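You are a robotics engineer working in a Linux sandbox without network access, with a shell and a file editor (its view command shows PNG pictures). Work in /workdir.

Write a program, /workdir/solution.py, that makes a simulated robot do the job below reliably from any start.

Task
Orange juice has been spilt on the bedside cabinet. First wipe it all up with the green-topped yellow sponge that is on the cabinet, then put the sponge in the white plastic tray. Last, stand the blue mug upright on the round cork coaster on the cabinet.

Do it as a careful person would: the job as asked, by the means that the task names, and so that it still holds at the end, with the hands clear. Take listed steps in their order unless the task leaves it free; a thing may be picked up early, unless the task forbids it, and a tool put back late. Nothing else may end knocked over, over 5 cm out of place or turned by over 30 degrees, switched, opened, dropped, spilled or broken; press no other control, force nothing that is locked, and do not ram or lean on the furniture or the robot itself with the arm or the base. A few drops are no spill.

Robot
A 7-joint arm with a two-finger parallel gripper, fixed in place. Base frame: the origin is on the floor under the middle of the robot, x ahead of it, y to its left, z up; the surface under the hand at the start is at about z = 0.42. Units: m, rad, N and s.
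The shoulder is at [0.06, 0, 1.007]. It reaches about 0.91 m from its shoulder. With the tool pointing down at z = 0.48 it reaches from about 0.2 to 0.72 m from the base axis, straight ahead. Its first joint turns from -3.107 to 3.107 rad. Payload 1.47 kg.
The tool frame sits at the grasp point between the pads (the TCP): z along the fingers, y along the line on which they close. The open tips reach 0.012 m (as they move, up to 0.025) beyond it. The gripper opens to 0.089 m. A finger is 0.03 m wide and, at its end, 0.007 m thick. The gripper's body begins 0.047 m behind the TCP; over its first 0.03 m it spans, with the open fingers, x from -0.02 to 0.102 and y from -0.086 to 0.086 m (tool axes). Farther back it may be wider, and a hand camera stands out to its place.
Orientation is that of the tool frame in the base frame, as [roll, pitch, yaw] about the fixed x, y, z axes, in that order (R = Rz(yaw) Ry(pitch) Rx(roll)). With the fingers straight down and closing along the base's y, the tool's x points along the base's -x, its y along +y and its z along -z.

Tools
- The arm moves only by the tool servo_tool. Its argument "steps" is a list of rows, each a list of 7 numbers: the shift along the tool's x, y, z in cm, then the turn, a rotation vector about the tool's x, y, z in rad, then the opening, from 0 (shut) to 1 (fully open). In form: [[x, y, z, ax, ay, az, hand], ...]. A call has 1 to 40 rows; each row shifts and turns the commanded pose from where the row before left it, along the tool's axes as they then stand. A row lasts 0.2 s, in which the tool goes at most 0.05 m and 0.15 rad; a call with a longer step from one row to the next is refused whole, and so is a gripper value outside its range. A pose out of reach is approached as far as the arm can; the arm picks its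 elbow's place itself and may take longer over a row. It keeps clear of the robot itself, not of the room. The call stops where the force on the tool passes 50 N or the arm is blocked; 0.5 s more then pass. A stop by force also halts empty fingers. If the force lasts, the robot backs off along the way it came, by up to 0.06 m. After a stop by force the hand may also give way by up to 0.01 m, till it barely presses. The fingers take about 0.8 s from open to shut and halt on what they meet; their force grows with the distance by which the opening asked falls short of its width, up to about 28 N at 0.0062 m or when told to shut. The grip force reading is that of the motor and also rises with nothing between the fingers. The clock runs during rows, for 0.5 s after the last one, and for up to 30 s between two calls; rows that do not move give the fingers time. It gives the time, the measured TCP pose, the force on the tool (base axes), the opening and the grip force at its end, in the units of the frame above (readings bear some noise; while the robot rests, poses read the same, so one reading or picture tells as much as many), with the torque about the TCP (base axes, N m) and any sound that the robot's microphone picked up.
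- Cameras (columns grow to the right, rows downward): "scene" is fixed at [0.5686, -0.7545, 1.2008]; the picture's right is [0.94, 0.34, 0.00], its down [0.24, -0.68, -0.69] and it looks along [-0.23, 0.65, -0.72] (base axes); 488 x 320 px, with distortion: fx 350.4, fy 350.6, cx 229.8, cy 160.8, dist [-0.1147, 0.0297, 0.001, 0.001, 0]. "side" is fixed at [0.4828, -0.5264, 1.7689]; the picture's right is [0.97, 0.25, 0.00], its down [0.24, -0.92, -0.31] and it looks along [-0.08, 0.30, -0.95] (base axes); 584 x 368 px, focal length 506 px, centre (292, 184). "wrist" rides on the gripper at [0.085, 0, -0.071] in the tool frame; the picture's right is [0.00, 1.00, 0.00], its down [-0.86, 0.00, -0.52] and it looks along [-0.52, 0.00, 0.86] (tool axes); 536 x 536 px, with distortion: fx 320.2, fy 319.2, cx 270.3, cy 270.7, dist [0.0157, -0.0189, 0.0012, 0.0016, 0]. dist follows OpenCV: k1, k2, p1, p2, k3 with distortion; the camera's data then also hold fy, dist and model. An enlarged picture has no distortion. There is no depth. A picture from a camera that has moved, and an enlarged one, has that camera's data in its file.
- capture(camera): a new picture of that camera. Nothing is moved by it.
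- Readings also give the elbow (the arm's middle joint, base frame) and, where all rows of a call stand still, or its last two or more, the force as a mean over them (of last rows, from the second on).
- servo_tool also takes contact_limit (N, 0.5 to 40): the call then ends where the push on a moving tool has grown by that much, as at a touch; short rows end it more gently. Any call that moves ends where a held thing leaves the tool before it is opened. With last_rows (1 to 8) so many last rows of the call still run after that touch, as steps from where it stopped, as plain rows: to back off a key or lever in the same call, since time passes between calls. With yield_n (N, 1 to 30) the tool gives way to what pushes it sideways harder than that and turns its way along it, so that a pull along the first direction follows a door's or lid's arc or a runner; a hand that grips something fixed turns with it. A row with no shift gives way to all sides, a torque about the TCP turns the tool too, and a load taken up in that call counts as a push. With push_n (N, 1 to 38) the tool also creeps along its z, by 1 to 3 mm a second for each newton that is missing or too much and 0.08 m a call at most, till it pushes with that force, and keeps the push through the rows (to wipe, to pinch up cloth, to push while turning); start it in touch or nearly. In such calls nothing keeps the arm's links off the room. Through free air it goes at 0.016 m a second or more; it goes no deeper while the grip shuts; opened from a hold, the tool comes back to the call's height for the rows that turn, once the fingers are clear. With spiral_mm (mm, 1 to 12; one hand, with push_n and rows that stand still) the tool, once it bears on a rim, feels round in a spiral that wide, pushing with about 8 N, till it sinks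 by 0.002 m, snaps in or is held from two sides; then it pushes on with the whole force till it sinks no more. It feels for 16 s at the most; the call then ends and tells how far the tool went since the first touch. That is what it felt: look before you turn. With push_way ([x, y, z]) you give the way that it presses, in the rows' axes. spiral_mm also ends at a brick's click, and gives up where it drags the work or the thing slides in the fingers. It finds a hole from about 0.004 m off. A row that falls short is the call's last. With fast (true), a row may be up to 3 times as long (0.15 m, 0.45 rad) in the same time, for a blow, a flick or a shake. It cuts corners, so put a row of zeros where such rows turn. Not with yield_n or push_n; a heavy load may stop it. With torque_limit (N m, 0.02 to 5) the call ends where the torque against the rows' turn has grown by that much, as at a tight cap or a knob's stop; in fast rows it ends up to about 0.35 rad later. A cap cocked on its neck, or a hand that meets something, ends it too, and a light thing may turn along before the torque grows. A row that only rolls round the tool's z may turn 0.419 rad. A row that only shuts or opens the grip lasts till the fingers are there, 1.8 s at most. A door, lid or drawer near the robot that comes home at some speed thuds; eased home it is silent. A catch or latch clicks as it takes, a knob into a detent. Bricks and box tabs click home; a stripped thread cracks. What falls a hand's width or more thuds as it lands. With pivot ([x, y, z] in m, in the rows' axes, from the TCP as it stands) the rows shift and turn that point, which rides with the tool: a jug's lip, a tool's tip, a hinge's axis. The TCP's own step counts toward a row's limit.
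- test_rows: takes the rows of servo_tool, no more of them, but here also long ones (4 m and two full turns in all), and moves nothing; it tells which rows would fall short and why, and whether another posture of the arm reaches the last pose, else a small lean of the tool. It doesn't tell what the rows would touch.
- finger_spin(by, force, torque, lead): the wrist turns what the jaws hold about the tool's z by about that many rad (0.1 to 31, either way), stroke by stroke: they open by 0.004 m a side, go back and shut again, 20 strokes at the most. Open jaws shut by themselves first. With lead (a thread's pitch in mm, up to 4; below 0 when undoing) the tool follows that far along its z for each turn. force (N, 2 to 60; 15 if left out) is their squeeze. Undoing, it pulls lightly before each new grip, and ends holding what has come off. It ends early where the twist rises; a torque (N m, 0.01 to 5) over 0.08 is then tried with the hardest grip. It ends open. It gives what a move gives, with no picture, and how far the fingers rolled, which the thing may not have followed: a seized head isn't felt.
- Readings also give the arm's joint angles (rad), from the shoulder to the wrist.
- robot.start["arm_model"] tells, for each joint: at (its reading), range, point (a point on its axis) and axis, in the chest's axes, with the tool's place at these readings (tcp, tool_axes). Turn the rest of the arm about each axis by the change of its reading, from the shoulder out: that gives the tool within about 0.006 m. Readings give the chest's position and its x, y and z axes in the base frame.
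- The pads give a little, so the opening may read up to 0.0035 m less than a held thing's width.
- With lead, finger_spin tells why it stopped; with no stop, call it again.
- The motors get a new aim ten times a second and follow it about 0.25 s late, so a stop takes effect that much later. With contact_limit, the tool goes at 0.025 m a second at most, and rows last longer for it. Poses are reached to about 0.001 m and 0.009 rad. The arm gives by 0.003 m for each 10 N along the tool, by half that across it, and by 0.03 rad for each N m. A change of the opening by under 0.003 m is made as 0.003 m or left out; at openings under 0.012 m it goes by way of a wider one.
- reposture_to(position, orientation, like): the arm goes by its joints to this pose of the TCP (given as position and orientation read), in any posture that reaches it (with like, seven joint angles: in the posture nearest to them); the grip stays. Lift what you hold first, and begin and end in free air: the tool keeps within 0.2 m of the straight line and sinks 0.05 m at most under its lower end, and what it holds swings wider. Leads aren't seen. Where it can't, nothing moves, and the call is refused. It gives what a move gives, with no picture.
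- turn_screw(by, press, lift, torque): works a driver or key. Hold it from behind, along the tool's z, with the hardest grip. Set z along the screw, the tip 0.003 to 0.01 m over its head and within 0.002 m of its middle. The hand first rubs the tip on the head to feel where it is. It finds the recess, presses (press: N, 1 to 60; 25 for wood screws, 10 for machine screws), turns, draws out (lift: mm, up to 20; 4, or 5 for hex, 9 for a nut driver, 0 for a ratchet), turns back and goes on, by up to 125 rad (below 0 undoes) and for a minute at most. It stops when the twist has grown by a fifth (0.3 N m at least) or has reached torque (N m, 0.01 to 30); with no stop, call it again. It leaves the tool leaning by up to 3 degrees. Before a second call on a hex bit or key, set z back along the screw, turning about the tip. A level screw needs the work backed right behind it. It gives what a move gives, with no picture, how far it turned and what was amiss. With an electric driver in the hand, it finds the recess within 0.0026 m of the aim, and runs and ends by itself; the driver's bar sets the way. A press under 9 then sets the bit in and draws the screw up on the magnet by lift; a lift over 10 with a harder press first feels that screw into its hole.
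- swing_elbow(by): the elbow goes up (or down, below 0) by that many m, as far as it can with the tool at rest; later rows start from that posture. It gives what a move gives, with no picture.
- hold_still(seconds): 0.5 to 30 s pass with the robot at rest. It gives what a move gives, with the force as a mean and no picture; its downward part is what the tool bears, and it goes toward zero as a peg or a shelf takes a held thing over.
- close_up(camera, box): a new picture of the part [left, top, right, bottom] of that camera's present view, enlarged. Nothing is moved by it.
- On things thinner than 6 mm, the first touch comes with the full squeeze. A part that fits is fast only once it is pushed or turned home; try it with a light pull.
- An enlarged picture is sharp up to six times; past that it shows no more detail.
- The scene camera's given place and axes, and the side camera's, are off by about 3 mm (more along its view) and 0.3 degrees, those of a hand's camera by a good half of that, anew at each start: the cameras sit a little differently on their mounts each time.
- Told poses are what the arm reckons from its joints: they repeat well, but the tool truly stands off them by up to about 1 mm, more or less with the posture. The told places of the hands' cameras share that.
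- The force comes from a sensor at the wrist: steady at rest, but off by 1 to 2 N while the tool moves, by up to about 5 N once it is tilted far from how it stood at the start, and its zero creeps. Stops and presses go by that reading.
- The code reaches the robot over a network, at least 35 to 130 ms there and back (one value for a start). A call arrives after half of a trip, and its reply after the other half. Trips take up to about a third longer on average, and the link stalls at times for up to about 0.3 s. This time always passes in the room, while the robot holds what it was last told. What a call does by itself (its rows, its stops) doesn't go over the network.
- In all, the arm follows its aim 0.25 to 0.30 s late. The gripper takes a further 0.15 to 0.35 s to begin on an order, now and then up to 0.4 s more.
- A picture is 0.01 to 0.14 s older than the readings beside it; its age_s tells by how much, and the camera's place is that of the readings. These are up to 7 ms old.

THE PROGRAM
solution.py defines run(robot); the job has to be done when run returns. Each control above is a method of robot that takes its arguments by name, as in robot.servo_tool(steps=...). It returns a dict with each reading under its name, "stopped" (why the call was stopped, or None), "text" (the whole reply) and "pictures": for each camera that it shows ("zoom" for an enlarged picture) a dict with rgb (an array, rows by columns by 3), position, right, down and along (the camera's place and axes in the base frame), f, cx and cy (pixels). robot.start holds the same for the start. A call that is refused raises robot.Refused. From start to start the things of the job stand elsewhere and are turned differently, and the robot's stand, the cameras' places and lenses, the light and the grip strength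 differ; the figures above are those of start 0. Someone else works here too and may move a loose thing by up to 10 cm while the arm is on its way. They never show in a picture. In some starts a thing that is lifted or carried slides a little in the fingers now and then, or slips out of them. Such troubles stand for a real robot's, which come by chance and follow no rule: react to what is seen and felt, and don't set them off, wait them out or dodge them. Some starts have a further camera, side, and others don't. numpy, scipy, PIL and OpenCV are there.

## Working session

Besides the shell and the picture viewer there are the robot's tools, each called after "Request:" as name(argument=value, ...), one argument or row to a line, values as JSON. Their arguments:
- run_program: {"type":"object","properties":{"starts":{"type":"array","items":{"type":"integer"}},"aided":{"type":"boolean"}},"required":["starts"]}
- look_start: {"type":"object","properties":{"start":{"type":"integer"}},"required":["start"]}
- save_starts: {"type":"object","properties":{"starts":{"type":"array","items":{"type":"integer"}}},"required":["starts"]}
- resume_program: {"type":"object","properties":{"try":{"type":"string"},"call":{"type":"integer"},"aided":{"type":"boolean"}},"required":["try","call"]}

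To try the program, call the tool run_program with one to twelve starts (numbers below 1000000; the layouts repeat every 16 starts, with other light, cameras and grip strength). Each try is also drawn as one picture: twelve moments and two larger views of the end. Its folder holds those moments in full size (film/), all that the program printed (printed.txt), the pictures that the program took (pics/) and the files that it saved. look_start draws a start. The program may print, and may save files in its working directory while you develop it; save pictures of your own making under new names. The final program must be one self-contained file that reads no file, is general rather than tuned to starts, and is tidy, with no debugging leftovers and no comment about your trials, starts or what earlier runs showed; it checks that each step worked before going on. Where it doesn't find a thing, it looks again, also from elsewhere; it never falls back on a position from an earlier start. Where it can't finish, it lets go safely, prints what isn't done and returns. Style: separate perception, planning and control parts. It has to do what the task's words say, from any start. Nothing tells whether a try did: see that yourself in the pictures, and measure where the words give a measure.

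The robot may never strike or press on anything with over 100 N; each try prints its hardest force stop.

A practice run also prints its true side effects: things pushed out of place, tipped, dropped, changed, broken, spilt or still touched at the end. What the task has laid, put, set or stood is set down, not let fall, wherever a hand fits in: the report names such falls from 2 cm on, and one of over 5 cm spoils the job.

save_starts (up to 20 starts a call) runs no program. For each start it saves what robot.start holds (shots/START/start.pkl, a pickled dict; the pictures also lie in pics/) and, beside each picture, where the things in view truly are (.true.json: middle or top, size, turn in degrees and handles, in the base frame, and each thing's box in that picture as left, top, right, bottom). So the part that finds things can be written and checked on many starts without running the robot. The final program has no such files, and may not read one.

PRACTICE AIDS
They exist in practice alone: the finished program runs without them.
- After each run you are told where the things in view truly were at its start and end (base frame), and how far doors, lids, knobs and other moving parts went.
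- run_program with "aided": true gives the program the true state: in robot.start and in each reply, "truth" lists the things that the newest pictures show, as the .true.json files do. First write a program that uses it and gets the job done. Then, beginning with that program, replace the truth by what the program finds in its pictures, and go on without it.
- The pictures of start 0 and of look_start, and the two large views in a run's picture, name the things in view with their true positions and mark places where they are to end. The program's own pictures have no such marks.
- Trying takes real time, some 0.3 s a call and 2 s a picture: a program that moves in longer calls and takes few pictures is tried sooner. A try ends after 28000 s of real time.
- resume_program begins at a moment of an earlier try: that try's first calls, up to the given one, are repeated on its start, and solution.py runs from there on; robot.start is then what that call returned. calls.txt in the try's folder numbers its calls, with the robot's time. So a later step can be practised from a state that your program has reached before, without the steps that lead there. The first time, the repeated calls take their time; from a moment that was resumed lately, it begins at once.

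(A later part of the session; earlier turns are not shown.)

```bash
cd /workdir && cat src/b_percept.py
```

```text
# ======================================================================================
# Perception: from pictures to places
# ======================================================================================

class View:
    """One picture with its camera, referred to a frame that is given in the base frame."""

    def __init__(self, picture, frame):
        self.rgb = np.asarray(picture["rgb"], np.float32)
        self.origin = frame.inward(picture["position"])
        axes = np.array([picture["right"], picture["down"], picture["along"]], float)
        self.axes = axes @ about_z(frame.yaw)
        self.focal = np.array([picture["f"], picture.get("fy", picture["f"])], float)
        self.centre = np.array([picture["cx"], picture["cy"]], float)
        self.dist = np.array(picture.get("dist", np.zeros(5)), float)
        self.clear = np.ones(self.rgb.shape[:2], np.uint8)

    def project(self, points):
        """The pixels of points; those far outside the field of view land outside the picture."""
        local = (np.asarray(points, float) - self.origin) @ self.axes.T
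        depth = np.maximum(local[..., 2], 1e-3)
        x, y = local[..., 0] / depth, local[..., 1] / depth
        r2 = np.minimum(x * x + y * y, 1.6)
        k1, k2, p1, p2, k3 = self.dist
        radial = 1 + r2 * (k1 + r2 * (k2 + r2 * k3))
        x, y = np.clip(x, -3, 3), np.clip(y, -3, 3)
        bent = np.stack([x * radial + 2 * p1 * x * y + p2 * (r2 + 2 * x * x),
                         y * radial + 2 * p2 * x * y + p1 * (r2 + 2 * y * y)], -1)
        return bent * self.focal + self.centre

    def outline(self, points):
        """The mask of the pixels that the convex hull of the points covers."""
        mask = np.zeros(self.clear.shape, np.uint8)
        hull = cv2.convexHull(np.round(self.project(points) * 8).astype(np.int32))
        return cv2.fillConvexPoly(mask, hull, 1, shift=3) > 0

    def hide(self, points):
        self.clear[self.outline(points)] = 0

    def sample(self, points):
        """The colours at a 2-D array of points, and which of the points are in sight."""
        pixels = self.project(points).astype(np.float32)
        rgb = cv2.remap(self.rgb, pixels, None, cv2.INTER_LINEAR, borderMode=cv2.BORDER_REPLICATE)
        return rgb, cv2.remap(self.clear, pixels, None, cv2.INTER_NEAREST) > 0


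class Map:
    """A view redrawn from straight above, true to scale at height z; rows run along x."""

    def __init__(self, view, z, size, cell, middle=Place()):
        self.cell, self.middle = cell, middle
        self.half = np.round(np.array(size) / 2 / cell).astype(int)
        x, y = np.meshgrid(*[np.arange(-n, n + 1) * cell for n in self.half], indexing="ij")
        self.points = middle.outward(np.stack([x, y, np.full_like(x, z)], -1))
        self.rgb, self.seen = view.sample(self.points)

    def place(self, row, column, yaw=0.0):
        x, y = (np.array([row, column]) - self.half) * self.cell
        return self.middle.compose(Place(x, y, yaw))

    def cells(self, xy):
        """The rows and columns of points."""
        local = self.middle.inward(np.column_stack([xy, np.zeros(len(xy))]))[:, :2]
        return tuple((np.round(local / self.cell).astype(int) + self.half).T)

    def smooth(self, layer, sigma):
        return cv2.GaussianBlur(layer.astype(np.float32), (0, 0), sigma / self.cell)


def hues(rgb, grain=4.0):
    """log(red / green) and log(green / blue): colour without brightness."""
    level = np.log(rgb + grain)
    return level[..., 0] - level[..., 1], level[..., 1] - level[..., 2]


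def is_green(rgb):
    red, yellow = hues(rgb, 0.7)
    return (red < -0.27) & (yellow > 0.1)


def is_yellow(rgb):
    red, yellow = hues(rgb)
    return (red < 0.25) & (yellow > 0.7)


def is_blue(rgb):
    red, yellow = hues(rgb)
    return (yellow < -0.3) & (red + yellow < -0.55)


def blobs(mask, least=1):
    """The connected parts of a mask that have at least so many cells, largest first."""
    count, labels, stats, _ = cv2.connectedComponentsWithStats(mask.astype(np.uint8))
    order = sorted(range(1, count), key=lambda i: -stats[i, cv2.CC_STAT_AREA])
    return [labels == i for i in order if stats[i, cv2.CC_STAT_AREA] >= least]


def peak(layer):
    return np.unravel_index(np.argmax(layer), layer.shape)


def fit_rectangle(views, z, size, guess, reach, turns, cell, bright):
    """The place near guess where a level rectangle best fits straight edges, and its score (0 to 1).

    It is tried at the given turns (in degrees).  With bright, only edges that are brighter on the inner side count.
    """
    best = (guess, 0.0)
    half = np.round(np.array(size) / 2 / cell).astype(int)
    steps = int(round(reach / cell))
    for turn in turns:
        score = 0.0
        for view in views:
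            top = Map(view, z, np.array(size) + 2 * reach + 8 * cell, cell, replace(guess, yaw=guess.yaw + math.radians(turn)))
            level = top.smooth(np.log(top.rgb.min(-1) + 8.0), 0.7 * cell)
            usable = ndimage.binary_erosion(top.seen, iterations=2)
            for axis in (0, 1):
                step = (np.roll(level, -1, axis) - np.roll(level, 1, axis)) * usable
                step = ndimage.uniform_filter1d(step, int(0.04 / cell) | 1, axis=1 - axis)
                for side in (-1, 1):
                    edge = np.tanh(np.maximum(-side * step, 0) / 0.3 if bright else np.abs(step) / 0.15)
                    edge = ndimage.uniform_filter1d(edge, 2 * half[1 - axis] + 1, axis=1 - axis)
                    row, column = top.half + side * half * np.eye(2, dtype=int)[axis]
                    score = score + edge[row - steps:row + steps + 1, column - steps:column + steps + 1]
        score /= 4 * len(views)
        index = peak(score)
        if score[index] > best[1]:
            best = (top.place(*(top.half + index - steps)), float(score[index]))
    return best


def fit_circle(top, layer, radius, gap, contrast):
    """Where a circle best parts high values of the layer within it from low ones around it.

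    Gives the place, the mean fit (up to 1) of the part in sight and that part's share.
    """
    total, count, directions = 0.0, 0.0, 48
    for angle in np.arange(directions) * 2 * math.pi / directions:
        shifts = [tuple(-np.round(r * unit(angle) / top.cell).astype(int)) for r in (radius - gap, radius + gap)]
        inner, outer = (np.roll(layer, shift, (0, 1)) for shift in shifts)
        usable = np.roll(top.seen, shifts[0], (0, 1)) & np.roll(top.seen, shifts[1], (0, 1))
        total = total + np.tanh((inner - outer) / contrast) * usable
        count = count + usable
    border = int((radius + gap) / top.cell) + 1
    score = np.zeros_like(layer)
    score[border:-border, border:-border] = top.smooth(total, 0.8 * top.cell)[border:-border, border:-border]
    index = peak(score)
    return top.place(*index), float(total[index] / max(count[index], 1)), float(count[index] / directions)


def on_cabinet(points, margin=0.0):
    return np.all(np.abs(np.asarray(points)[..., :2]) < np.array(CABINET_SIZE) / 2 + margin, -1)


def find_tray(views, guess=None):
    """The tray's place by its white rim, near guess or anywhere within the arm's reach."""
    z = TOP_Z + TRAY_HEIGHT
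    if guess is None:
        guess, _ = fit_rectangle(views, z, TRAY_SIZE, Place(0.4, 0.0), 0.55, range(-90, 90, 5), 0.007, True)
    else:
        guess, _ = fit_rectangle(views, z, TRAY_SIZE, guess, 0.12, range(-30, 31, 5), 0.005, True)
    tray, score = fit_rectangle(views, z, TRAY_SIZE, guess, 0.02, range(-4, 5), 0.003, True)
    return tray if score > 0.35 else None


def find_cabinet(views, guess):
    """The cabinet's place by the edges of its top."""
    guess, _ = fit_rectangle(views, TOP_Z, CABINET_SIZE, guess, 0.1, range(-8, 9), 0.004, False)
    cabinet, score = fit_rectangle(views, TOP_Z, CABINET_SIZE, guess, 0.01, np.arange(-1.5, 1.6, 0.5), 0.002, False)
    return cabinet if score > 0.25 else None


def find_sponge(view, floor=TOP_Z):
    """The place of the sponge, lying wholly in sight on a surface of the given height; yaw is along it."""
    top = Map(view, floor + SPONGE_SIZE[2] - 0.0035, np.add(CABINET_SIZE, 0.06), 0.0015)
    green = ndimage.binary_opening(ndimage.binary_fill_holes(is_green(top.smooth(top.rgb, 0.001)) & top.seen), iterations=2)
    for blob in blobs(green, 0.6 * SPONGE_SIZE[0] * SPONGE_SIZE[1] / top.cell ** 2):
        (row, column), sides, angle = cv2.minAreaRect(np.argwhere(blob).astype(np.float32))
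        error = np.sort(sides)[::-1] * top.cell - SPONGE_SIZE[:2]
        if np.all(error > -0.008) and np.all(error < 0.014):
            return top.place(row, column, math.radians(angle + (90 if sides[1] > sides[0] else 0)))
    return None


def find_coaster(view, least_share=0.7):
    """The coaster's place by its round edge, of which at least that share has to be in sight."""
    coaster = Place()
    for size, cell in ((np.add(CABINET_SIZE, 0.04), 0.002), ((0.125, 0.125), 0.0008)):
        top = Map(view, TOP_Z + COASTER_HEIGHT - 0.001, size, cell, coaster)
        rgb = top.smooth(top.rgb, 0.0012)
        top.seen &= ~ndimage.binary_dilation(is_blue(rgb), iterations=round(0.002 / cell))
        if not top.seen.any():
            return None
        orange = (rgb[..., 0] - rgb[..., 2]) / (np.median(rgb[top.seen, 0]) + 10.0)
        coaster, quality, share = fit_circle(top, orange, COASTER_RADIUS, 0.003, 0.2)
    return coaster if quality > 0.6 and share > least_share else None


def find_juice(view, known=None):
    """The points of the cabinet's top that are orange with juice, and a map of what was in sight and well lit.

    Specks count only near a puddle or near the known wet points.
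    """
    top = Map(view, TOP_Z, CABINET_SIZE, 0.002)
    top.seen &= on_cabinet(top.points, -0.004)
    if top.seen.sum() < 500:
        return np.empty((0, 2)), top
    red, green, blue = np.moveaxis(top.smooth(top.rgb, 0.0015), -1, 0)
    scale = np.median(red[top.seen]) + 10.0
    orange, reddish = [(layer - np.median(layer[top.seen])) / scale for layer in (red - blue, red - green)]
    wet = top.seen & (orange > 0.19) & (reddish > 0.08) & (reddish > 0.2 * orange) & (green > blue)
    puddles = sum(blobs(wet & (orange > 0.3), 0.0002 / top.cell ** 2), np.zeros_like(wet))
    if known is not None:
        puddles[top.cells(known)] = True
    near = ndimage.distance_transform_edt(~puddles) * top.cell < 0.05 if puddles.any() else puddles
    wet = sum(blobs(wet & near, 3), np.zeros_like(wet))
    top.seen &= red > 0.55 * scale
    return top.points[ndimage.binary_fill_holes(wet), :2], top


def spot_mug(view):
    """The rough place of the mug, by its blue."""
    top = Map(view, TOP_Z + 0.55 * MUG_HEIGHT, np.add(CABINET_SIZE, 0.1), 0.002)
    blue = is_blue(top.smooth(top.rgb, 0.0015)) & top.seen
    parts = blobs(ndimage.binary_closing(blue, iterations=3), 0.0001 / top.cell ** 2)
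    return top.place(*np.argwhere(parts[0]).mean(0)) if parts else None


def find_rim(view, near, floor=TOP_Z):
    """The place of the upright mug by the edge between its white lip and its blue side."""
    for size, cell, gap, radii in ((0.25, 0.0008, 0.002, (0.0385, 0.04)), (0.1, 0.0004, 0.0016, (0.0375, 0.0385, 0.0395, 0.0405))):
        top = Map(view, floor + MUG_HEIGHT - 0.001, (size, size), cell, replace(near, yaw=0.0))
        level = np.log(top.rgb + 8.0)
        whiteness = top.smooth(1.5 * level[..., 0] - 0.5 * level[..., 2], 0.0006)
        near, quality, share = max((fit_circle(top, whiteness, radius, gap, 0.3) for radius in radii), key=lambda fit: fit[1] * fit[2])
    return near if quality > 0.5 and share > 0.6 else None


def find_handle(view, mug, floor=TOP_Z):
    """Which way the handle points, from the blue that shows outside the mug's body."""
    body = view.outline(standing(MUG_BODY, mug, floor, (1.06, 1.06, 1.0)))
    angles = np.radians(np.arange(0, 360, 2))
    points = np.array([standing(MUG_HANDLE, replace(mug, yaw=angle), floor) for angle in angles])
    rgb, seen = view.sample(points)
    pixels = view.project(points).astype(np.float32)
    seen &= cv2.remap(body.astype(np.uint8), pixels, None, cv2.INTER_NEAREST) == 0
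    votes = ndimage.gaussian_filter1d((is_blue(rgb) & seen).sum(1).astype(float), 2.5, mode="wrap")
    return wrap(float(angles[np.argmax(votes)])) if votes.max() > 1.0 else None


def find_mug(view, floor=TOP_Z):
    """The place of the upright mug; yaw is where its handle points."""
    rough = spot_mug(view)
    mug = rough and find_rim(view, rough, floor)
    handle = mug and find_handle(view, mug, floor)
    return None if handle is None else replace(mug, yaw=handle)


def measure_slide(view, pose, hold, tilting=True):
    """How far the mug is shifted (in the tool's axes) and tilted from where the hold has it; None if it is not seen.

    It goes by the edges of the lip and the foot.  The mug can tilt only about the line on which the fingers close.
    """
    level = np.log(view.rgb + 8.0)
    whiteness = 2 * level[..., 0] - level[..., 2]
    lip = hold.inward(rings(MUG_RADIUS - 0.0008, (MUG_HEIGHT - 0.001,), 48))
    foot = hold.inward([(*(MUG_RADIUS * unit(hold.heading - angle)), 0.003) for angle in np.linspace(-1.1, 1.1, 20)])

    def fits(slides, gap):
        ahead, aside, drop, tilt = slides.T[..., None]
        layer, contrasts = cv2.GaussianBlur(whiteness, (0, 0), gap / 2), []
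        for edge in (lip, foot):
            x = np.cos(tilt) * edge[:, 0] + np.sin(tilt) * edge[:, 2] + ahead
            z = np.cos(tilt) * edge[:, 2] - np.sin(tilt) * edge[:, 0] + drop
            pixels = view.project(pose.outward(np.stack([x, edge[:, 1] + aside, z], -1)))
            tangent = np.gradient(pixels, axis=1)
            normal = tangent[..., ::-1] * (1, -1) / np.linalg.norm(tangent, axis=-1, keepdims=True)
            light, dark = (cv2.remap(layer, (pixels + side * gap * normal).astype(np.float32), None, cv2.INTER_LINEAR,
                                     borderMode=cv2.BORDER_REPLICATE) for side in (1, -1))
            contrasts.append(np.tanh(np.maximum(light - dark, 0) / 0.8))
        return np.hstack(contrasts).mean(1) - 2.0 * slides[:, 3] ** 2

    near, fine = np.arange(-0.008, 0.0081, 0.001), np.linspace(-0.002, 0.002, 9)
    wide = (np.arange(-0.02, 0.021, 0.0015), [0.0], np.arange(-0.008, 0.05, 0.0015), np.arange(-0.27, 0.28, 0.03))
    best = np.zeros(4)
    for gap, steps in ((5.0, wide if tilting else (near, near, near, [0.0])),
                       (3.0, (1.5 * fine, fine[::2], 1.5 * fine, 20 * fine if tilting else [0.0]))):
        slides = best + np.array(list(itertools.product(*steps)))
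        quality = fits(slides, gap)
        best = slides[np.argmax(quality)]
    return (best[:3], best[3]) if quality.max() > 0.3 else None
```

```bash
cd /workdir && cat src/c_plan.py
```

```text
# ======================================================================================
# Planning: holds, strokes and routes that keep clear of the room
# ======================================================================================

FAR = 3.0
# Obstacles are boxes, each from its low corner to its high one.
FURNITURE = np.array([
    [(0.203, -FAR, 0.0), (FAR, FAR, FAR)],  # wall
    [(0.187, -0.14, 0.49), (FAR, 0.105, 0.605)],  # switch panel
    [(0.188, 0.335, 0.0), (FAR, FAR, FAR)],  # headboard, which bulges in three steps
    [(0.176, 0.335, 0.56), (FAR, FAR, FAR)],
    [(0.167, 0.335, 0.63), (FAR, FAR, FAR)],
    [(-FAR, 0.412, 0.0), (FAR, FAR, 0.667)],  # bed
    [(-FAR, -FAR, 0.0), (-0.203, -0.2, 0.662)],  # sofa
    [(0.0, -0.36, 0.0), (0.19, -0.2, 0.5)],  # telephone
])
MOUNTING_PLATE = np.array([[(-0.15, -0.2, 0.7), (0.15, 0.2, 0.74)]])
MUG_BOX = np.array([[(-0.04, -0.04, 0.0), (0.078, 0.04, TOP_Z + MUG_HEIGHT)]])

SHOULDER = (0.06, 0.0, 1.007)
ARM_LENGTH, WRIST_BEHIND, WRIST_ASIDE = 0.64, 0.247, 0.076
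TWIST_LIMIT, SWIVEL_LIMIT = 2.9, 0.4
# The wrist's housing about the tool's axis, with room for it to swivel either way.
WRIST_SHAPE = np.vstack([(rings(0.045, (-0.078, -0.01, 0.055), 8) + (WRIST_ASIDE, 0.0, 0.0))
                         @ Rotation.from_rotvec((0.0, swivel, 0.0)).as_matrix() for swivel in (-SWIVEL_LIMIT, SWIVEL_LIMIT)])

SPONGE_HOLD_HEIGHT, SPONGE_HOLD_OPENING = 0.035, 0.042
LANE_SPACING, STROKE_OVERRUN = 0.02, 0.025
TURNS = np.radians(np.arange(0, 360, 5))
NO_ROOM = 3.0


def tray_walls():
    x, y, z = TRAY_SIZE[0] / 2, TRAY_SIZE[1] / 2, TOP_Z + TRAY_HEIGHT
    return np.array([[(-x, -y, 0), (TRAY_WALL - x, y, z)], [(x - TRAY_WALL, -y, 0), (x, y, z)],
                     [(-x, -y, 0), (x, TRAY_WALL - y, z)], [(-x, y - TRAY_WALL, 0), (x, y, z)]])


TRAY_WALLS = tray_walls()


def box_distance(points, boxes):
    """The least distance from the points to the boxes; below 0 inside one."""
    outside = np.maximum(boxes[:, :1] - points, points - boxes[:, 1:])
    return float((np.linalg.norm(np.maximum(outside, 0), axis=-1) + np.minimum(outside.max(-1), 0)).min())


def crowding(clearance, wanted=0.025):
    """A cost that is 0 with the wanted clearance, 1 at a touch, and rises steeply past that."""
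    return max(0.0, 1 - clearance / wanted) ** 2 + max(0.0, -clearance) * 500


def between(start, goal, stride, turn):
    """The poses on the straight way from start to goal, the goal included."""
    first, change = np.array(astuple(start)), np.subtract(astuple(goal), astuple(start))
    count = max(1, math.ceil(np.linalg.norm(change[:3]) / stride), math.ceil(np.linalg.norm(change[3:]) / turn))
    return [Pose(*(first + change * (i + 1) / count)) for i in range(count)]


def through(poses, stride, turn):
    """The poses on the way from the first of these poses through all the others."""
    return [pose for start, goal in zip(poses, poses[1:]) for pose in between(start, goal, stride, turn)]


def shifts_up_to(most):
    return [np.zeros(2)] + [most * share * unit(angle) for share in (0.25, 0.5, 0.75, 1.0) for angle in TURNS[::6]]


class Room:
    """The cabinet's surroundings, the arm's reach in them and where things were last seen."""

    def __init__(self, cabinet):
        self.cabinet = cabinet
        self.shoulder = cabinet.inward(SHOULDER)
        self.tray = self.coaster = self.sponge = self.mug = None

    def in_tray(self, place):
        return bool(np.all(np.abs(self.tray.inward((place.x, place.y, 0.0))[:2]) < np.array(TRAY_SIZE) / 2 - TRAY_WALL))

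    def floor(self, place):
        """The height of the surface under a thing at this place."""
        if self.in_tray(place):
            return TOP_Z + TRAY_FLOOR
        on_coaster = self.coaster is not None and place.distance(self.coaster) < COASTER_RADIUS
        return TOP_Z + COASTER_HEIGHT * on_coaster

    def azimuth(self, pose):
        return math.atan2(pose.y - self.shoulder[1], pose.x - self.shoulder[0])

    def twist(self, pose):
        return wrap(pose.heading - self.azimuth(pose))

    def unwound(self, pose):
        """The same pose, with the heading counted so that the wrist is twisted by at most half a turn."""
        return replace(pose, heading=self.azimuth(pose) + self.twist(pose))

    def wrist(self, pose):
        """Where the wrist sits on the tool's axis, and its axes: towards the shoulder, along the tool and sideways."""
        along = pose.rotation[:, 2]
        origin = pose.position - WRIST_BEHIND * along
        back = self.shoulder - origin - (self.shoulder - origin) @ along * along
        back /= np.linalg.norm(back)
        return origin, np.array([back, along, np.cross(along, back)])

    def reaches(self, pose):
        origin, axes = self.wrist(pose)
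        return np.linalg.norm(origin + WRIST_ASIDE * axes[0] - self.shoulder) < ARM_LENGTH and abs(self.twist(pose)) < TWIST_LIMIT

    def gap(self, points):
        """How far the points are from the nearest obstacle."""
        gaps = [box_distance(points, FURNITURE), box_distance(self.cabinet.outward(points), MOUNTING_PLATE)]
        gaps += [box_distance(place.inward(points), boxes) for place, boxes in ((self.tray, TRAY_WALLS), (self.mug, MUG_BOX)) if place]
        return min(gaps)

    def clearance(self, pose, shape):
        """How far the wrist and a shape that rides on the tool are from the nearest obstacle."""
        origin, axes = self.wrist(pose)
        return self.gap(np.vstack([pose.outward(shape), origin + WRIST_SHAPE @ axes]))

    def cost(self, pose, shape):
        """How awkward a pose is; from NO_ROOM on it is out of the question."""
        if not self.reaches(pose):
            return 1000.0
        return crowding(self.clearance(pose, shape)) + 0.5 * max(0.0, abs(self.twist(pose)) - 2.6)

    def eased(self, pose, shape, most):
        """The pose, shifted sideways by no more than most to gain clearance and be in reach."""
        return pose.shifted(*min(shifts_up_to(most), key=lambda shift: self.cost(pose.shifted(*shift), shape)
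                                 + 0.05 * math.hypot(*shift) / most))


def plan_route(room, start, goal, shape, height):
    """Waypoints up to at least that height and on to open air near the goal, and from there to the goal.

    The hand turns in the open, along the middle of the cabinet.
    """
    goal = room.unwound(goal)
    z = max(start.z, goal.z, height)
    up, over = (room.eased(pose.at(z), shape, 0.04) if z > pose.z + 0.005 else pose for pose in (start, goal))
    options = [([up], [over, goal])] if abs(goal.heading - start.heading) < 0.3 and abs(goal.y - start.y) < 0.12 else []
    for x, limit in itertools.product((0.0, -0.04, 0.04), (0.26, 0.2, 0.1)):
        first, last = (replace(pose, x=x, y=float(np.clip(pose.y, -limit, limit))) for pose in (up, over))
        options.append(([up, first, last], [over, goal]))

    def cost(option):
        poses = through([start, *option[0], *option[1]], 0.025, 0.2)
        return np.mean(sorted(crowding(room.clearance(pose, shape), 0.04) for pose in poses)[-4:]) + 0.002 * len(poses)

    return min(options, key=cost)


def plan_view(room, target, z, ahead, shape, like):
    """A pose at height z from which the hand's camera has the target so far ahead of the fingers."""
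    options = [room.unwound(Pose(*(np.asarray(target) - ahead * unit(like.heading + turn)), z, like.heading + turn, lean))
               for turn in TURNS[::6] for lean in (0.0, -0.25, 0.25)]
    best = min(options, key=lambda pose: room.cost(pose, shape) + abs(pose.lean) + 0.03 * abs(pose.heading - like.heading))
    return room.eased(best, shape, 0.08)


def plan_sponge_hold(room, sponge, wet):
    """A hold across the sponge's width that also suits wiping the wet points, and the opening to go in with."""
    corners = [] if wet is None else list(itertools.product(*zip(wet.min(0), wet.max(0))))
    closed, options = hand_shape(SPONGE_HOLD_OPENING), []
    for lean in (0.0, -0.15, 0.15, -0.3, 0.3, -0.4):
        wiping = min(max((room.cost(Pose(x, y, TOP_Z + SPONGE_HOLD_HEIGHT, turn, lean), closed) for x, y in corners), default=0.0)
                     for turn in TURNS[::9])
        for opening, turn, roll, aside in itertools.product((FULL_OPENING, 0.08, 0.072), (0.0, math.pi),
                                                            (0.0, -0.12, 0.12, -0.24, 0.24), (0.0, -0.004, 0.004)):
            hold = Pose(0.0, aside, SPONGE_HOLD_HEIGHT, turn, lean, roll)
            pose, slack = hold.on(sponge, room.floor(sponge)), (opening - SPONGE_SIZE[1]) / 2 - abs(aside)
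            taking = room.cost(pose, hand_shape(opening))
            cost = taking + min(wiping, 2.0) + crowding(slack, 0.012) + abs(lean) + 2 * abs(roll) + 0.01 * abs(room.twist(pose))
            options.append((cost, taking, hold, opening))
    _, taking, hold, opening = min(options, key=lambda option: option[0])
    if taking > NO_ROOM:
        raise Setback("there is no room to take the sponge")
    return hold, opening


def plan_strokes(room, wet, hold, shape, like):
    """The corners of a zigzag of overlapping strokes that takes the sponge lengthwise over all the wet points."""

    def allowed(place):
        pose, sole = hold.on(place, TOP_Z), standing(SPONGE_SHAPE, place)[:, :2]
        if room.coaster is not None and np.linalg.norm(sole - room.coaster.xy, axis=1).min() < COASTER_RADIUS + 0.008:
            return False
        return on_cabinet(place.xy, -0.02) and room.reaches(pose) and room.clearance(pose, shape) > 0.01

    def lay_out(yaw):
        axes = np.array([unit(yaw), unit(yaw + math.pi / 2)])
        along, across = axes @ wet.T
        corners, cover = [], np.zeros(len(wet))
        for lane in np.linspace(across.min(), across.max(), math.ceil(np.ptp(across) / LANE_SPACING) + 1):
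            under = np.abs(across - lane) < 0.025
            if not under.any():
                continue
            stops = np.arange(along[under].min() - STROKE_OVERRUN, along[under].max() + STROKE_OVERRUN + 0.005, 0.006)
            places = [Place(*((stop, lane) @ axes), yaw) for stop in stops]
            free = blobs(np.array([[allowed(place) for place in places]]), 4)
            if free:
                first, last = np.flatnonzero(free[0])[[0, -1]]
                corners += [places[first], places[last]][::-1 if len(corners) % 4 else 1]
                cover += under * np.clip(np.minimum(along - stops[first], stops[last] - along) / 0.04 + 1, 0, 1)
        poses = [room.unwound(hold.on(place, TOP_Z)) for place in corners]
        if not poses:
            return -math.inf, poses
        joins = min(room.clearance(pose, shape) for pose in through(poses, 0.02, 0.1))
        return np.minimum(cover, 1).mean() + 0.1 * np.minimum(cover, 2).mean() - 0.02 * crowding(joins) - 0.002 * abs(poses[0].heading - like.heading), poses

    poses = max((lay_out(yaw) for yaw in TURNS[::9]), key=lambda option: option[0])[1]
    if not poses:
        raise Setback("there is no room to wipe")
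    return poses


def plan_mug_spot(room, coaster):
    """Where the mug is to stand: on the coaster's middle, or as near to it as the furniture allows."""
    spots = [Place(*(coaster.xy + shift)) for shift in shifts_up_to(0.006)]
    return min(spots, key=lambda spot: crowding(room.gap(standing(MUG_BODY, spot)), 0.012) + 10 * spot.distance(coaster))


def plan_landing(room, spot, hold, shape, like, turns=TURNS):
    """The pose at which to set a held thing of that shape down at the spot, and its cost."""
    options = []
    for turn in turns:
        place = replace(spot, yaw=like.heading - hold.heading + turn)
        pose = room.unwound(hold.on(place, room.floor(place)))
        cost = room.cost(pose, hand_shape(FULL_OPENING)) + crowding(room.gap(standing(shape, place, room.floor(place))))
        options.append((pose, cost + 0.005 * abs(pose.heading - like.heading)))
    return min(options, key=lambda option: option[1])


def plan_free_spot(room, hold, like):
    """A bare and roomy place on the cabinet where the mug can be set down and taken anew."""
    spots = [Place(x, y) for x in np.arange(-0.12, 0.11, 0.03) for y in np.arange(-0.3, 0.31, 0.03)]
    spots = [spot for spot in spots if not room.in_tray(spot) and room.gap(standing(MUG_BODY, spot)) > 0.05
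             and (room.coaster is None or spot.distance(room.coaster) > COASTER_RADIUS + MUG_RADIUS + 0.015)]
    if not spots:
        raise Setback("there is no free place for the mug")
    return min(spots, key=lambda spot: plan_landing(room, spot, hold, HANDLE_SHAPE, like, TURNS[::6])[1]
               + np.mean([min(room.cost(hold.on(replace(spot, yaw=turn), TOP_Z), hand_shape(FULL_OPENING)), 1.0) for turn in TURNS[::9]]))


def plan_mug_hold(room, mug, spot):
    """A hold round the mug's body, clear of its handle, with which it can best be taken and stood at the spot."""
    shape, options = hand_shape(FULL_OPENING), []
    handle_costs = np.array([crowding(room.gap(standing(HANDLE_SHAPE, replace(spot, yaw=turn)))) for turn in TURNS])
    for lean in np.arange(-4, 7) * 0.1:
        height = 0.06 + 0.025 * abs(lean)
        hand_costs = np.array([room.cost(Pose(spot.x, spot.y, room.floor(spot) + height, turn, lean), shape) for turn in TURNS])
        for steps, turn in enumerate(TURNS):
            if abs(math.sin(turn)) < 0.78:
                hold = Pose(0.0, 0.0, height, wrap(turn), lean)
                taking = room.cost(hold.on(mug, room.floor(mug)), shape)
                landing = min((hand_costs + np.roll(handle_costs, steps)).min(), NO_ROOM)
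                options.append((taking + landing + 0.5 * lean ** 2 + 0.3 * math.sin(turn) ** 4, taking, hold))
    _, taking, hold = min(options, key=lambda option: option[0])
    if taking > NO_ROOM:
        raise Setback("there is no room to take the mug")
    return hold
```

```bash
cd /workdir && cat src/d_control.py src/e_job.py
```

```text
# ======================================================================================
# Control: the arm, the gripper and the cameras
# ======================================================================================

TRAVEL_Z, CARRY_Z = 0.6, 0.525
ROWS_PER_CALL = 40
WIPE_STRIDE = 0.015


class Arm:
    """Takes the tool through poses of the cabinet's frame, and knows what it holds."""

    def __init__(self, robot):
        self.robot, self.readings = robot, robot.start
        self.room = Room(Place())
        self.asked_opening = FULL_OPENING
        self.thing = self.hold = None

    @property
    def pose(self):
        """The measured pose; its heading tells which way round the wrist is twisted."""
        cabinet, joints = self.room.cabinet, self.readings["joint angles"]
        rotation = about_z(-cabinet.yaw) @ Rotation.from_euler("xyz", self.readings["orientation"]).as_matrix()
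        pose = Pose.of(cabinet.inward(self.readings["position"]), rotation)
        twisted = self.room.azimuth(pose) - joints[4] - joints[6]
        return replace(pose, heading=twisted + wrap(pose.heading - twisted))

    @property
    def opening(self):
        return min(self.readings["opening"], FULL_OPENING)

    @property
    def load(self):
        """Points on what the hand holds, in the tool's frame."""
        return self.hold.inward(self.thing.shape) if self.thing else np.empty((0, 3))

    @property
    def shape(self):
        return np.vstack([hand_shape(self.opening), self.load])

    def raised(self, pose):
        """The pose at the height at which the load passes over all that is on the cabinet."""
        return pose.shifted(dz=CARRY_Z - pose.outward(self.load)[:, 2].min())

    def look(self, camera="wrist"):
        """A new picture, with the hand marked as hiding what is behind it."""
        view, pose = View(self.robot.capture(camera=camera)["pictures"][camera], self.room.cabinet), self.pose
        for side in (-1, 1):
            view.hide(pose.outward(finger_shape(self.opening, side) * (1.3, 1.0, 1.0) + (0, 0, 0.003)))
        if camera != "wrist":
            view.hide(pose.outward(HAND_BODY))
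        return view

    def follow(self, start, poses, **options):
        """Run through closely spaced poses, a row for each; gives the reason if the robot stops short."""
        rows = []
        for last, pose in zip([start] + poses, poses):
            shift = last.rotation.T @ (pose.position - last.position)
            turn = Rotation.from_matrix(last.rotation.T @ pose.rotation).as_rotvec()
            rows.append([float(value) for value in (*(100 * shift), *turn, self.asked_opening / FULL_OPENING)])
        for first in range(0, len(rows), ROWS_PER_CALL):
            self.readings = self.robot.servo_tool(steps=rows[first:first + ROWS_PER_CALL], **options)
            if self.readings["stopped"]:
                return self.readings["stopped"]
        return None

    def move(self, *goals, stride=0.03):
        """Go through free air along straight lines."""
        start = self.pose
        poses = through([start, *goals], stride, 0.13)
        stop = self.follow(start, poses + poses[-1:] * 2)
        if stop:
            raise Setback(f"the arm {stop}")
        if np.abs(self.pose.outward(np.eye(3) * 0.1) - goals[-1].outward(np.eye(3) * 0.1)).max() > 0.012:
            raise Setback("the arm did not get where it was sent")

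    def straighten_wrist(self):
        """Where there is room for it, swivel the wrist's housing back towards the shoulder."""
        for _ in range(5):
            joints = list(self.readings["joint angles"])
            swivel = joints[4]
            if abs(swivel) < SWIVEL_LIMIT or self.room.gap(self.pose.outward(self.shape)) < 0.035:
                return
            change = float(np.clip(swivel, -0.7, 0.7))
            joints[4], joints[6] = swivel - change, float(np.clip(joints[6] + change, -3.05, 3.05))
            try:
                self.readings = self.robot.reposture_to(position=self.readings["position"],
                                                        orientation=self.readings["orientation"], like=joints)
            except self.robot.Refused:
                return
            if self.readings["stopped"]:
                raise Setback(f"the arm {self.readings['stopped']}")
            if abs(self.readings["joint angles"][4]) > abs(swivel) - 0.1:
                return

    def travel(self, goal, height=TRAVEL_Z):
        to_open_air, to_goal = plan_route(self.room, self.pose, goal, self.shape, height)
        self.move(*to_open_air)
        self.straighten_wrist()
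        self.move(*to_goal)

    def feel(self, goal, force):
        """Go slowly towards the goal; tells whether something is in the way, felt twice with that force."""
        for _ in range(2):
            start = self.pose
            poses = between(start, replace(goal, heading=start.heading + wrap(goal.heading - start.heading)), 0.004, 0.03)
            if not self.follow(start, poses + poses[-1:], contact_limit=force):
                return False
        return True

    def grip(self, opening):
        self.asked_opening = opening
        pose = self.pose
        self.follow(pose, [pose] * 3)

    def release(self):
        self.thing = self.hold = None
        self.grip(FULL_OPENING)

    def rub(self, corners, force):
        """Press straight down with a steady force and slide through the given poses."""
        start = self.pose
        poses = through([start] + [pose.at(start.z) for pose in corners], WIPE_STRIDE, 0.1)
        stop = self.follow(start, [start] * 4 + poses + poses[-1:], push_n=force, push_way=(-start.rotation[2]).tolist())
        if stop:
            raise Setback(f"the wiping {stop}")


# ======================================================================================
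# The job
# ======================================================================================

OVERVIEW = Pose(0.0, 0.26, 0.8, math.pi / 2)
# Points of the cabinet to look at in a search, each with the heading to look from.
LOOKOUTS = [((0.0, 0.24), 0.5 * math.pi), ((0.0, 0.0), 0.0), ((-0.06, -0.26), 0.0),
            ((-0.06, -0.24), -0.5 * math.pi), ((0.06, 0.26), 0.0), ((-0.08, 0.26), 0.8 * math.pi)]
LOOK_Z = 0.71
WIPE_FORCE = 5.0
ATTEMPTS = 8


class Job:
    """The steps of the job.  Each one checks its result, and can be begun afresh after a setback."""

    def __init__(self, robot):
        self.robot, self.arm = robot, Arm(robot)
        self.spill = self.wet = None
        self.sponge_laid = False

    @property
    def room(self):
        return self.arm.room

    # ---------------------------------------------------------------- looking

    def look_at(self, target, ahead=-0.03, heading=None):
        """Go to where the hand's camera has a point of the cabinet well in sight, and take a picture."""
        arm = self.arm
        like = arm.pose if heading is None else replace(arm.pose, heading=heading)
        arm.travel(plan_view(self.room, target, LOOK_Z, 0.05 if arm.thing else ahead, arm.shape, like))
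        return arm.look()

    def search(self, name, finder, near=None):
        """Look for a thing near where it is thought to be, and then from one lookout after another."""
        for target, heading in ([(near.xy, None)] if near else []) + LOOKOUTS:
            found = finder(self.look_at(target, heading=heading))
            if found is not None:
                return found
        raise Setback(f"the {name} is nowhere to be seen")

    def sponge_in(self, view):
        sponge = find_sponge(view)
        return sponge and find_sponge(view, self.room.floor(sponge))

    def mug_in(self, view):
        rough = spot_mug(view)
        return rough and find_mug(view, self.room.floor(rough))

    def juice_in(self, view):
        """The wet points in a view and the map of what is in sight, with the known things left out."""
        arm, room = self.arm, self.room
        for shape, place in ((TRAY_SHAPE * 1.04, room.tray), (COASTER_SHAPE * 1.15, room.coaster), (SPONGE_SHAPE * 1.15, room.sponge)):
            if place:
                view.hide(standing(shape, place))
        if arm.thing:
            view.hide(arm.pose.outward(arm.load * 1.2))
        return find_juice(view, self.spill)

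    def get_bearings(self):
        """Find the cabinet, by way of the tray that stands in its middle, and then what is on it."""
        arm = self.arm
        arm.room = Room(Place())
        tray = find_tray([arm.look(camera) for camera in self.robot.start["pictures"]])
        if tray is None:
            arm.move(replace(arm.pose, z=OVERVIEW.z, heading=wrap(arm.pose.heading + 0.7)))
            raise Setback("the tray is nowhere to be seen")
        arm.room = Room(tray if unit(tray.yaw) @ tray.xy > 0 else replace(tray, yaw=wrap(tray.yaw + math.pi)))
        arm.travel(OVERVIEW)
        cabinet = find_cabinet([arm.look()], Place()) or self.search("cabinet", lambda view: find_cabinet([view], Place()))
        room = arm.room = Room(self.room.cabinet.compose(cabinet))
        view = arm.look()
        room.tray = find_tray([view], Place()) or self.search("tray", lambda view: find_tray([view], Place()))
        room.coaster = find_coaster(view) or self.search("coaster", find_coaster)
        room.sponge, room.mug = self.sponge_in(view), self.mug_in(view)

        def spill_in(view):
            wet = self.juice_in(view)[0]
            return wet if len(wet) else None

        spill = spill_in(view)
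        self.spill = self.wet = self.search("spill", spill_in) if spill is None else spill

    # ---------------------------------------------------------------- taking and setting down

    def close_in(self, thing, place, hold, stages, refind):
        """Lower the open fingers round a thing, and look at it anew from each stage above the hold."""
        arm, planned, floor = self.arm, place, self.room.floor(place)
        arm.travel(hold.on(place, floor).shifted(dz=stages[0]))
        for stage in (*stages[1:], 0.0):
            place = refind(arm.look())
            if place is None or place.distance(planned) > 0.008 or abs(place.yaw - planned.yaw) > 0.12:
                raise Setback(f"the {thing.name} is not where it was")
            if arm.feel(hold.on(place, floor).shifted(dz=stage), 4.0):
                raise Setback(f"the fingers met something at the {thing.name}")

    def check_hold(self, view):
        """Make sure that the thing is still in the hand, and note how it sits there."""
        arm = self.arm
        thing = arm.thing
        if not (holds_sponge(view, arm.pose, arm.hold) if thing is SPONGE else abs(arm.opening - 2 * MUG_RADIUS) < 0.006):
            arm.release()
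            raise Setback(f"the {thing.name} is not in the hand")
        hold = measure_hold(view, arm.pose, arm.hold) if thing is MUG else None
        if hold and np.abs(hold.position - arm.hold.position).max() > 0.0035:
            arm.hold = hold

    def hover(self, spot):
        """Carry the load to above the spot; gives the view from there."""
        arm = self.arm
        landing, cost = plan_landing(self.room, spot, arm.hold, arm.thing.bulges, arm.pose)
        goal = self.room.eased(arm.raised(landing), arm.shape, 0.03)
        arm.travel(goal, goal.z)
        view = arm.look()
        self.check_hold(view)
        return view

    def set_down(self, spot):
        """Lower the load from where it hovers until it stands on the spot, let go and rise."""
        arm, room = self.arm, self.room
        for stage, leeway in ((0.045, 0.01), (0.02, 0.003), (-0.015, 0.0)):
            landing, cost = plan_landing(room, spot, arm.hold, arm.thing.bulges, arm.pose, np.radians((-5, 0, 5)))
            if cost > NO_ROOM:
                raise Setback(f"there is no room to set the {arm.thing.name} down")
            goal = landing.shifted(dz=stage)
            touched = arm.feel(room.eased(goal, arm.shape, leeway) if leeway else goal, arm.thing.touch)
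            self.check_hold(arm.look())
            if touched:
                break
        if not touched or arm.pose.outward(arm.load)[:, 2].min() > room.floor(spot) + arm.thing.sag:
            raise Setback(f"the {arm.thing.name} did not come down on its place")
        arm.release()
        if arm.feel(arm.pose.shifted(dz=0.05), 6.0):
            raise Setback("the fingers are caught")

    # ---------------------------------------------------------------- the sponge

    def take_sponge(self):
        arm, room = self.arm, self.room
        sponge = room.sponge = self.search("sponge", self.sponge_in, room.sponge)
        hold, opening = plan_sponge_hold(room, sponge, self.wet)

        def refind(view):
            seen = self.sponge_in(view)
            return seen and replace(seen, yaw=sponge.yaw + wrap(2 * (seen.yaw - sponge.yaw)) / 2)

        arm.asked_opening = opening
        self.close_in(SPONGE, sponge, hold, (0.095, 0.045), refind)
        arm.grip(SPONGE_HOLD_OPENING)
        arm.thing, arm.hold, room.sponge = SPONGE, replace(hold, y=0.0, roll=0.0), None
        pose = arm.pose
        arm.move(pose.shifted(dz=0.04), replace(pose, z=pose.z + 0.08, roll=0.0), stride=0.02)
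        self.check_hold(arm.look())

    def juice_left(self):
        """The points that are still wet, once every part of the spill has been in sight."""
        unseen, wet = self.spill, []
        for heading in (None, 0.5 * math.pi, 0.0, math.pi):
            points, top = self.juice_in(self.look_at((unseen.min(0) + unseen.max(0)) / 2, heading=heading))
            wet.append(points)
            unseen = unseen[~top.seen[top.cells(unseen)]]
            if len(unseen) < 0.01 * len(self.spill):
                return np.vstack(wet)
        raise Setback("a part of the spill is out of sight")

    def wipe_up(self):
        arm = self.arm
        if not arm.thing:
            self.take_sponge()
        corners = plan_strokes(self.room, self.wet, arm.hold, arm.shape, arm.pose)
        arm.travel(corners[0].shifted(dz=0.035), CARRY_Z + SPONGE_HOLD_HEIGHT)
        self.check_hold(arm.look())
        if not arm.feel(corners[0].shifted(dz=-0.01), SPONGE.touch):
            raise Setback("the sponge did not come down on the cabinet")
        arm.rub(corners[1:] + corners[-2::-1] + corners[1:], WIPE_FORCE)
        wet = self.juice_left()
        if len(wet):
            self.wet, self.spill = wet, np.vstack([self.spill, wet])
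            raise Setback("some juice is left")
        self.wet = None

    def stow_sponge(self):
        arm, room = self.arm, self.room
        if not self.sponge_laid:
            if not arm.thing:
                self.take_sponge()
            self.hover(room.tray)
            planned = room.tray
            room.tray = find_tray([arm.look("scene")], planned) or self.search("tray", lambda view: find_tray([view], planned))
            if room.tray.distance(planned) > 0.015 or arm.pose.z > TRAVEL_Z:
                self.hover(room.tray)
            self.set_down(room.tray)
            self.sponge_laid = True
        room.sponge = self.search("sponge", self.sponge_in, room.tray)
        if not room.in_tray(room.sponge):
            self.sponge_laid = False
            raise Setback("the sponge is not in the tray")

    # ---------------------------------------------------------------- the mug

    def take_mug(self, mug):
        arm, room = self.arm, self.room
        floor, room.mug = room.floor(mug), None
        hold = plan_mug_hold(room, mug, plan_mug_spot(room, room.coaster))

        def refind(view):
            seen = find_rim(view, mug, floor)
            return seen and replace(seen, yaw=mug.yaw)

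        self.close_in(MUG, mug, hold, (0.09, 0.055), refind)
        arm.grip(0.0)
        arm.thing, arm.hold = MUG, hold
        self.check_hold(arm.look())
        arm.move(arm.raised(arm.pose), stride=0.015)
        self.check_hold(arm.look())

    def stand_mug(self):
        arm, room = self.arm, self.room
        if not arm.thing:
            mug = self.search("mug", self.mug_in, spot_mug(arm.look("scene")))
            self.take_mug(mug)
        planned = room.coaster
        view = self.hover(plan_mug_spot(room, planned))
        room.coaster = find_coaster(view, 0.3) or find_coaster(arm.look("scene"), 0.5) or planned
        spot = plan_mug_spot(room, room.coaster)
        if room.coaster.distance(planned) > 0.012:
            self.hover(spot)
        self.set_down(spot)
        view = self.look_at(spot.xy)
        mug, coaster = find_rim(view, spot, room.floor(spot)), find_coaster(view, 0.3) or room.coaster
        if mug is None or mug.distance(coaster) > COASTER_RADIUS - MUG_RADIUS + 0.002:
            room.coaster = coaster
            raise Setback("the mug does not stand on the coaster")

    # ---------------------------------------------------------------- setbacks

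    def recover(self):
        """Rise into free air, and see whether the hand still holds its load."""
        arm = self.arm
        with suppress(Setback):
            if arm.thing:
                self.check_hold(arm.look())
        if arm.pose.z < TRAVEL_Z - 0.02:
            arm.feel(arm.pose.at(TRAVEL_Z - 0.02), 8.0)

    def persist(self, step):
        """Run a step until it has worked; tells whether it has."""
        for _ in range(ATTEMPTS):
            try:
                step()
                return True
            except (Setback, self.robot.Refused) as setback:
                print("Setback:", setback)
                self.recover()
        return False

    def let_go(self):
        """Set down what the hand holds: on a free place if that works, else on what is below it."""
        arm = self.arm
        with suppress(Setback, self.robot.Refused):
            if arm.thing:
                spot = plan_free_spot(self.room, arm.hold, arm.pose)
                self.hover(spot)
                self.set_down(spot)
        if arm.thing:
            arm.feel(arm.pose.at(TOP_Z + 0.02), arm.thing.touch)
            arm.release()
        self.recover()


def run(robot):
    job = Job(robot)
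    steps = [("finding the things", job.get_bearings), ("wiping up the juice", job.wipe_up),
             ("putting the sponge in the tray", job.stow_sponge), ("standing the mug on the coaster", job.stand_mug)]
    for index, (_, step) in enumerate(steps):
        if not job.persist(step):
            job.let_go()
            print("Not done:", "; ".join(name for name, _ in steps[index:]))
            return
    print("Done: the juice is wiped up, the sponge is in the tray and the mug stands on the coaster.")
```

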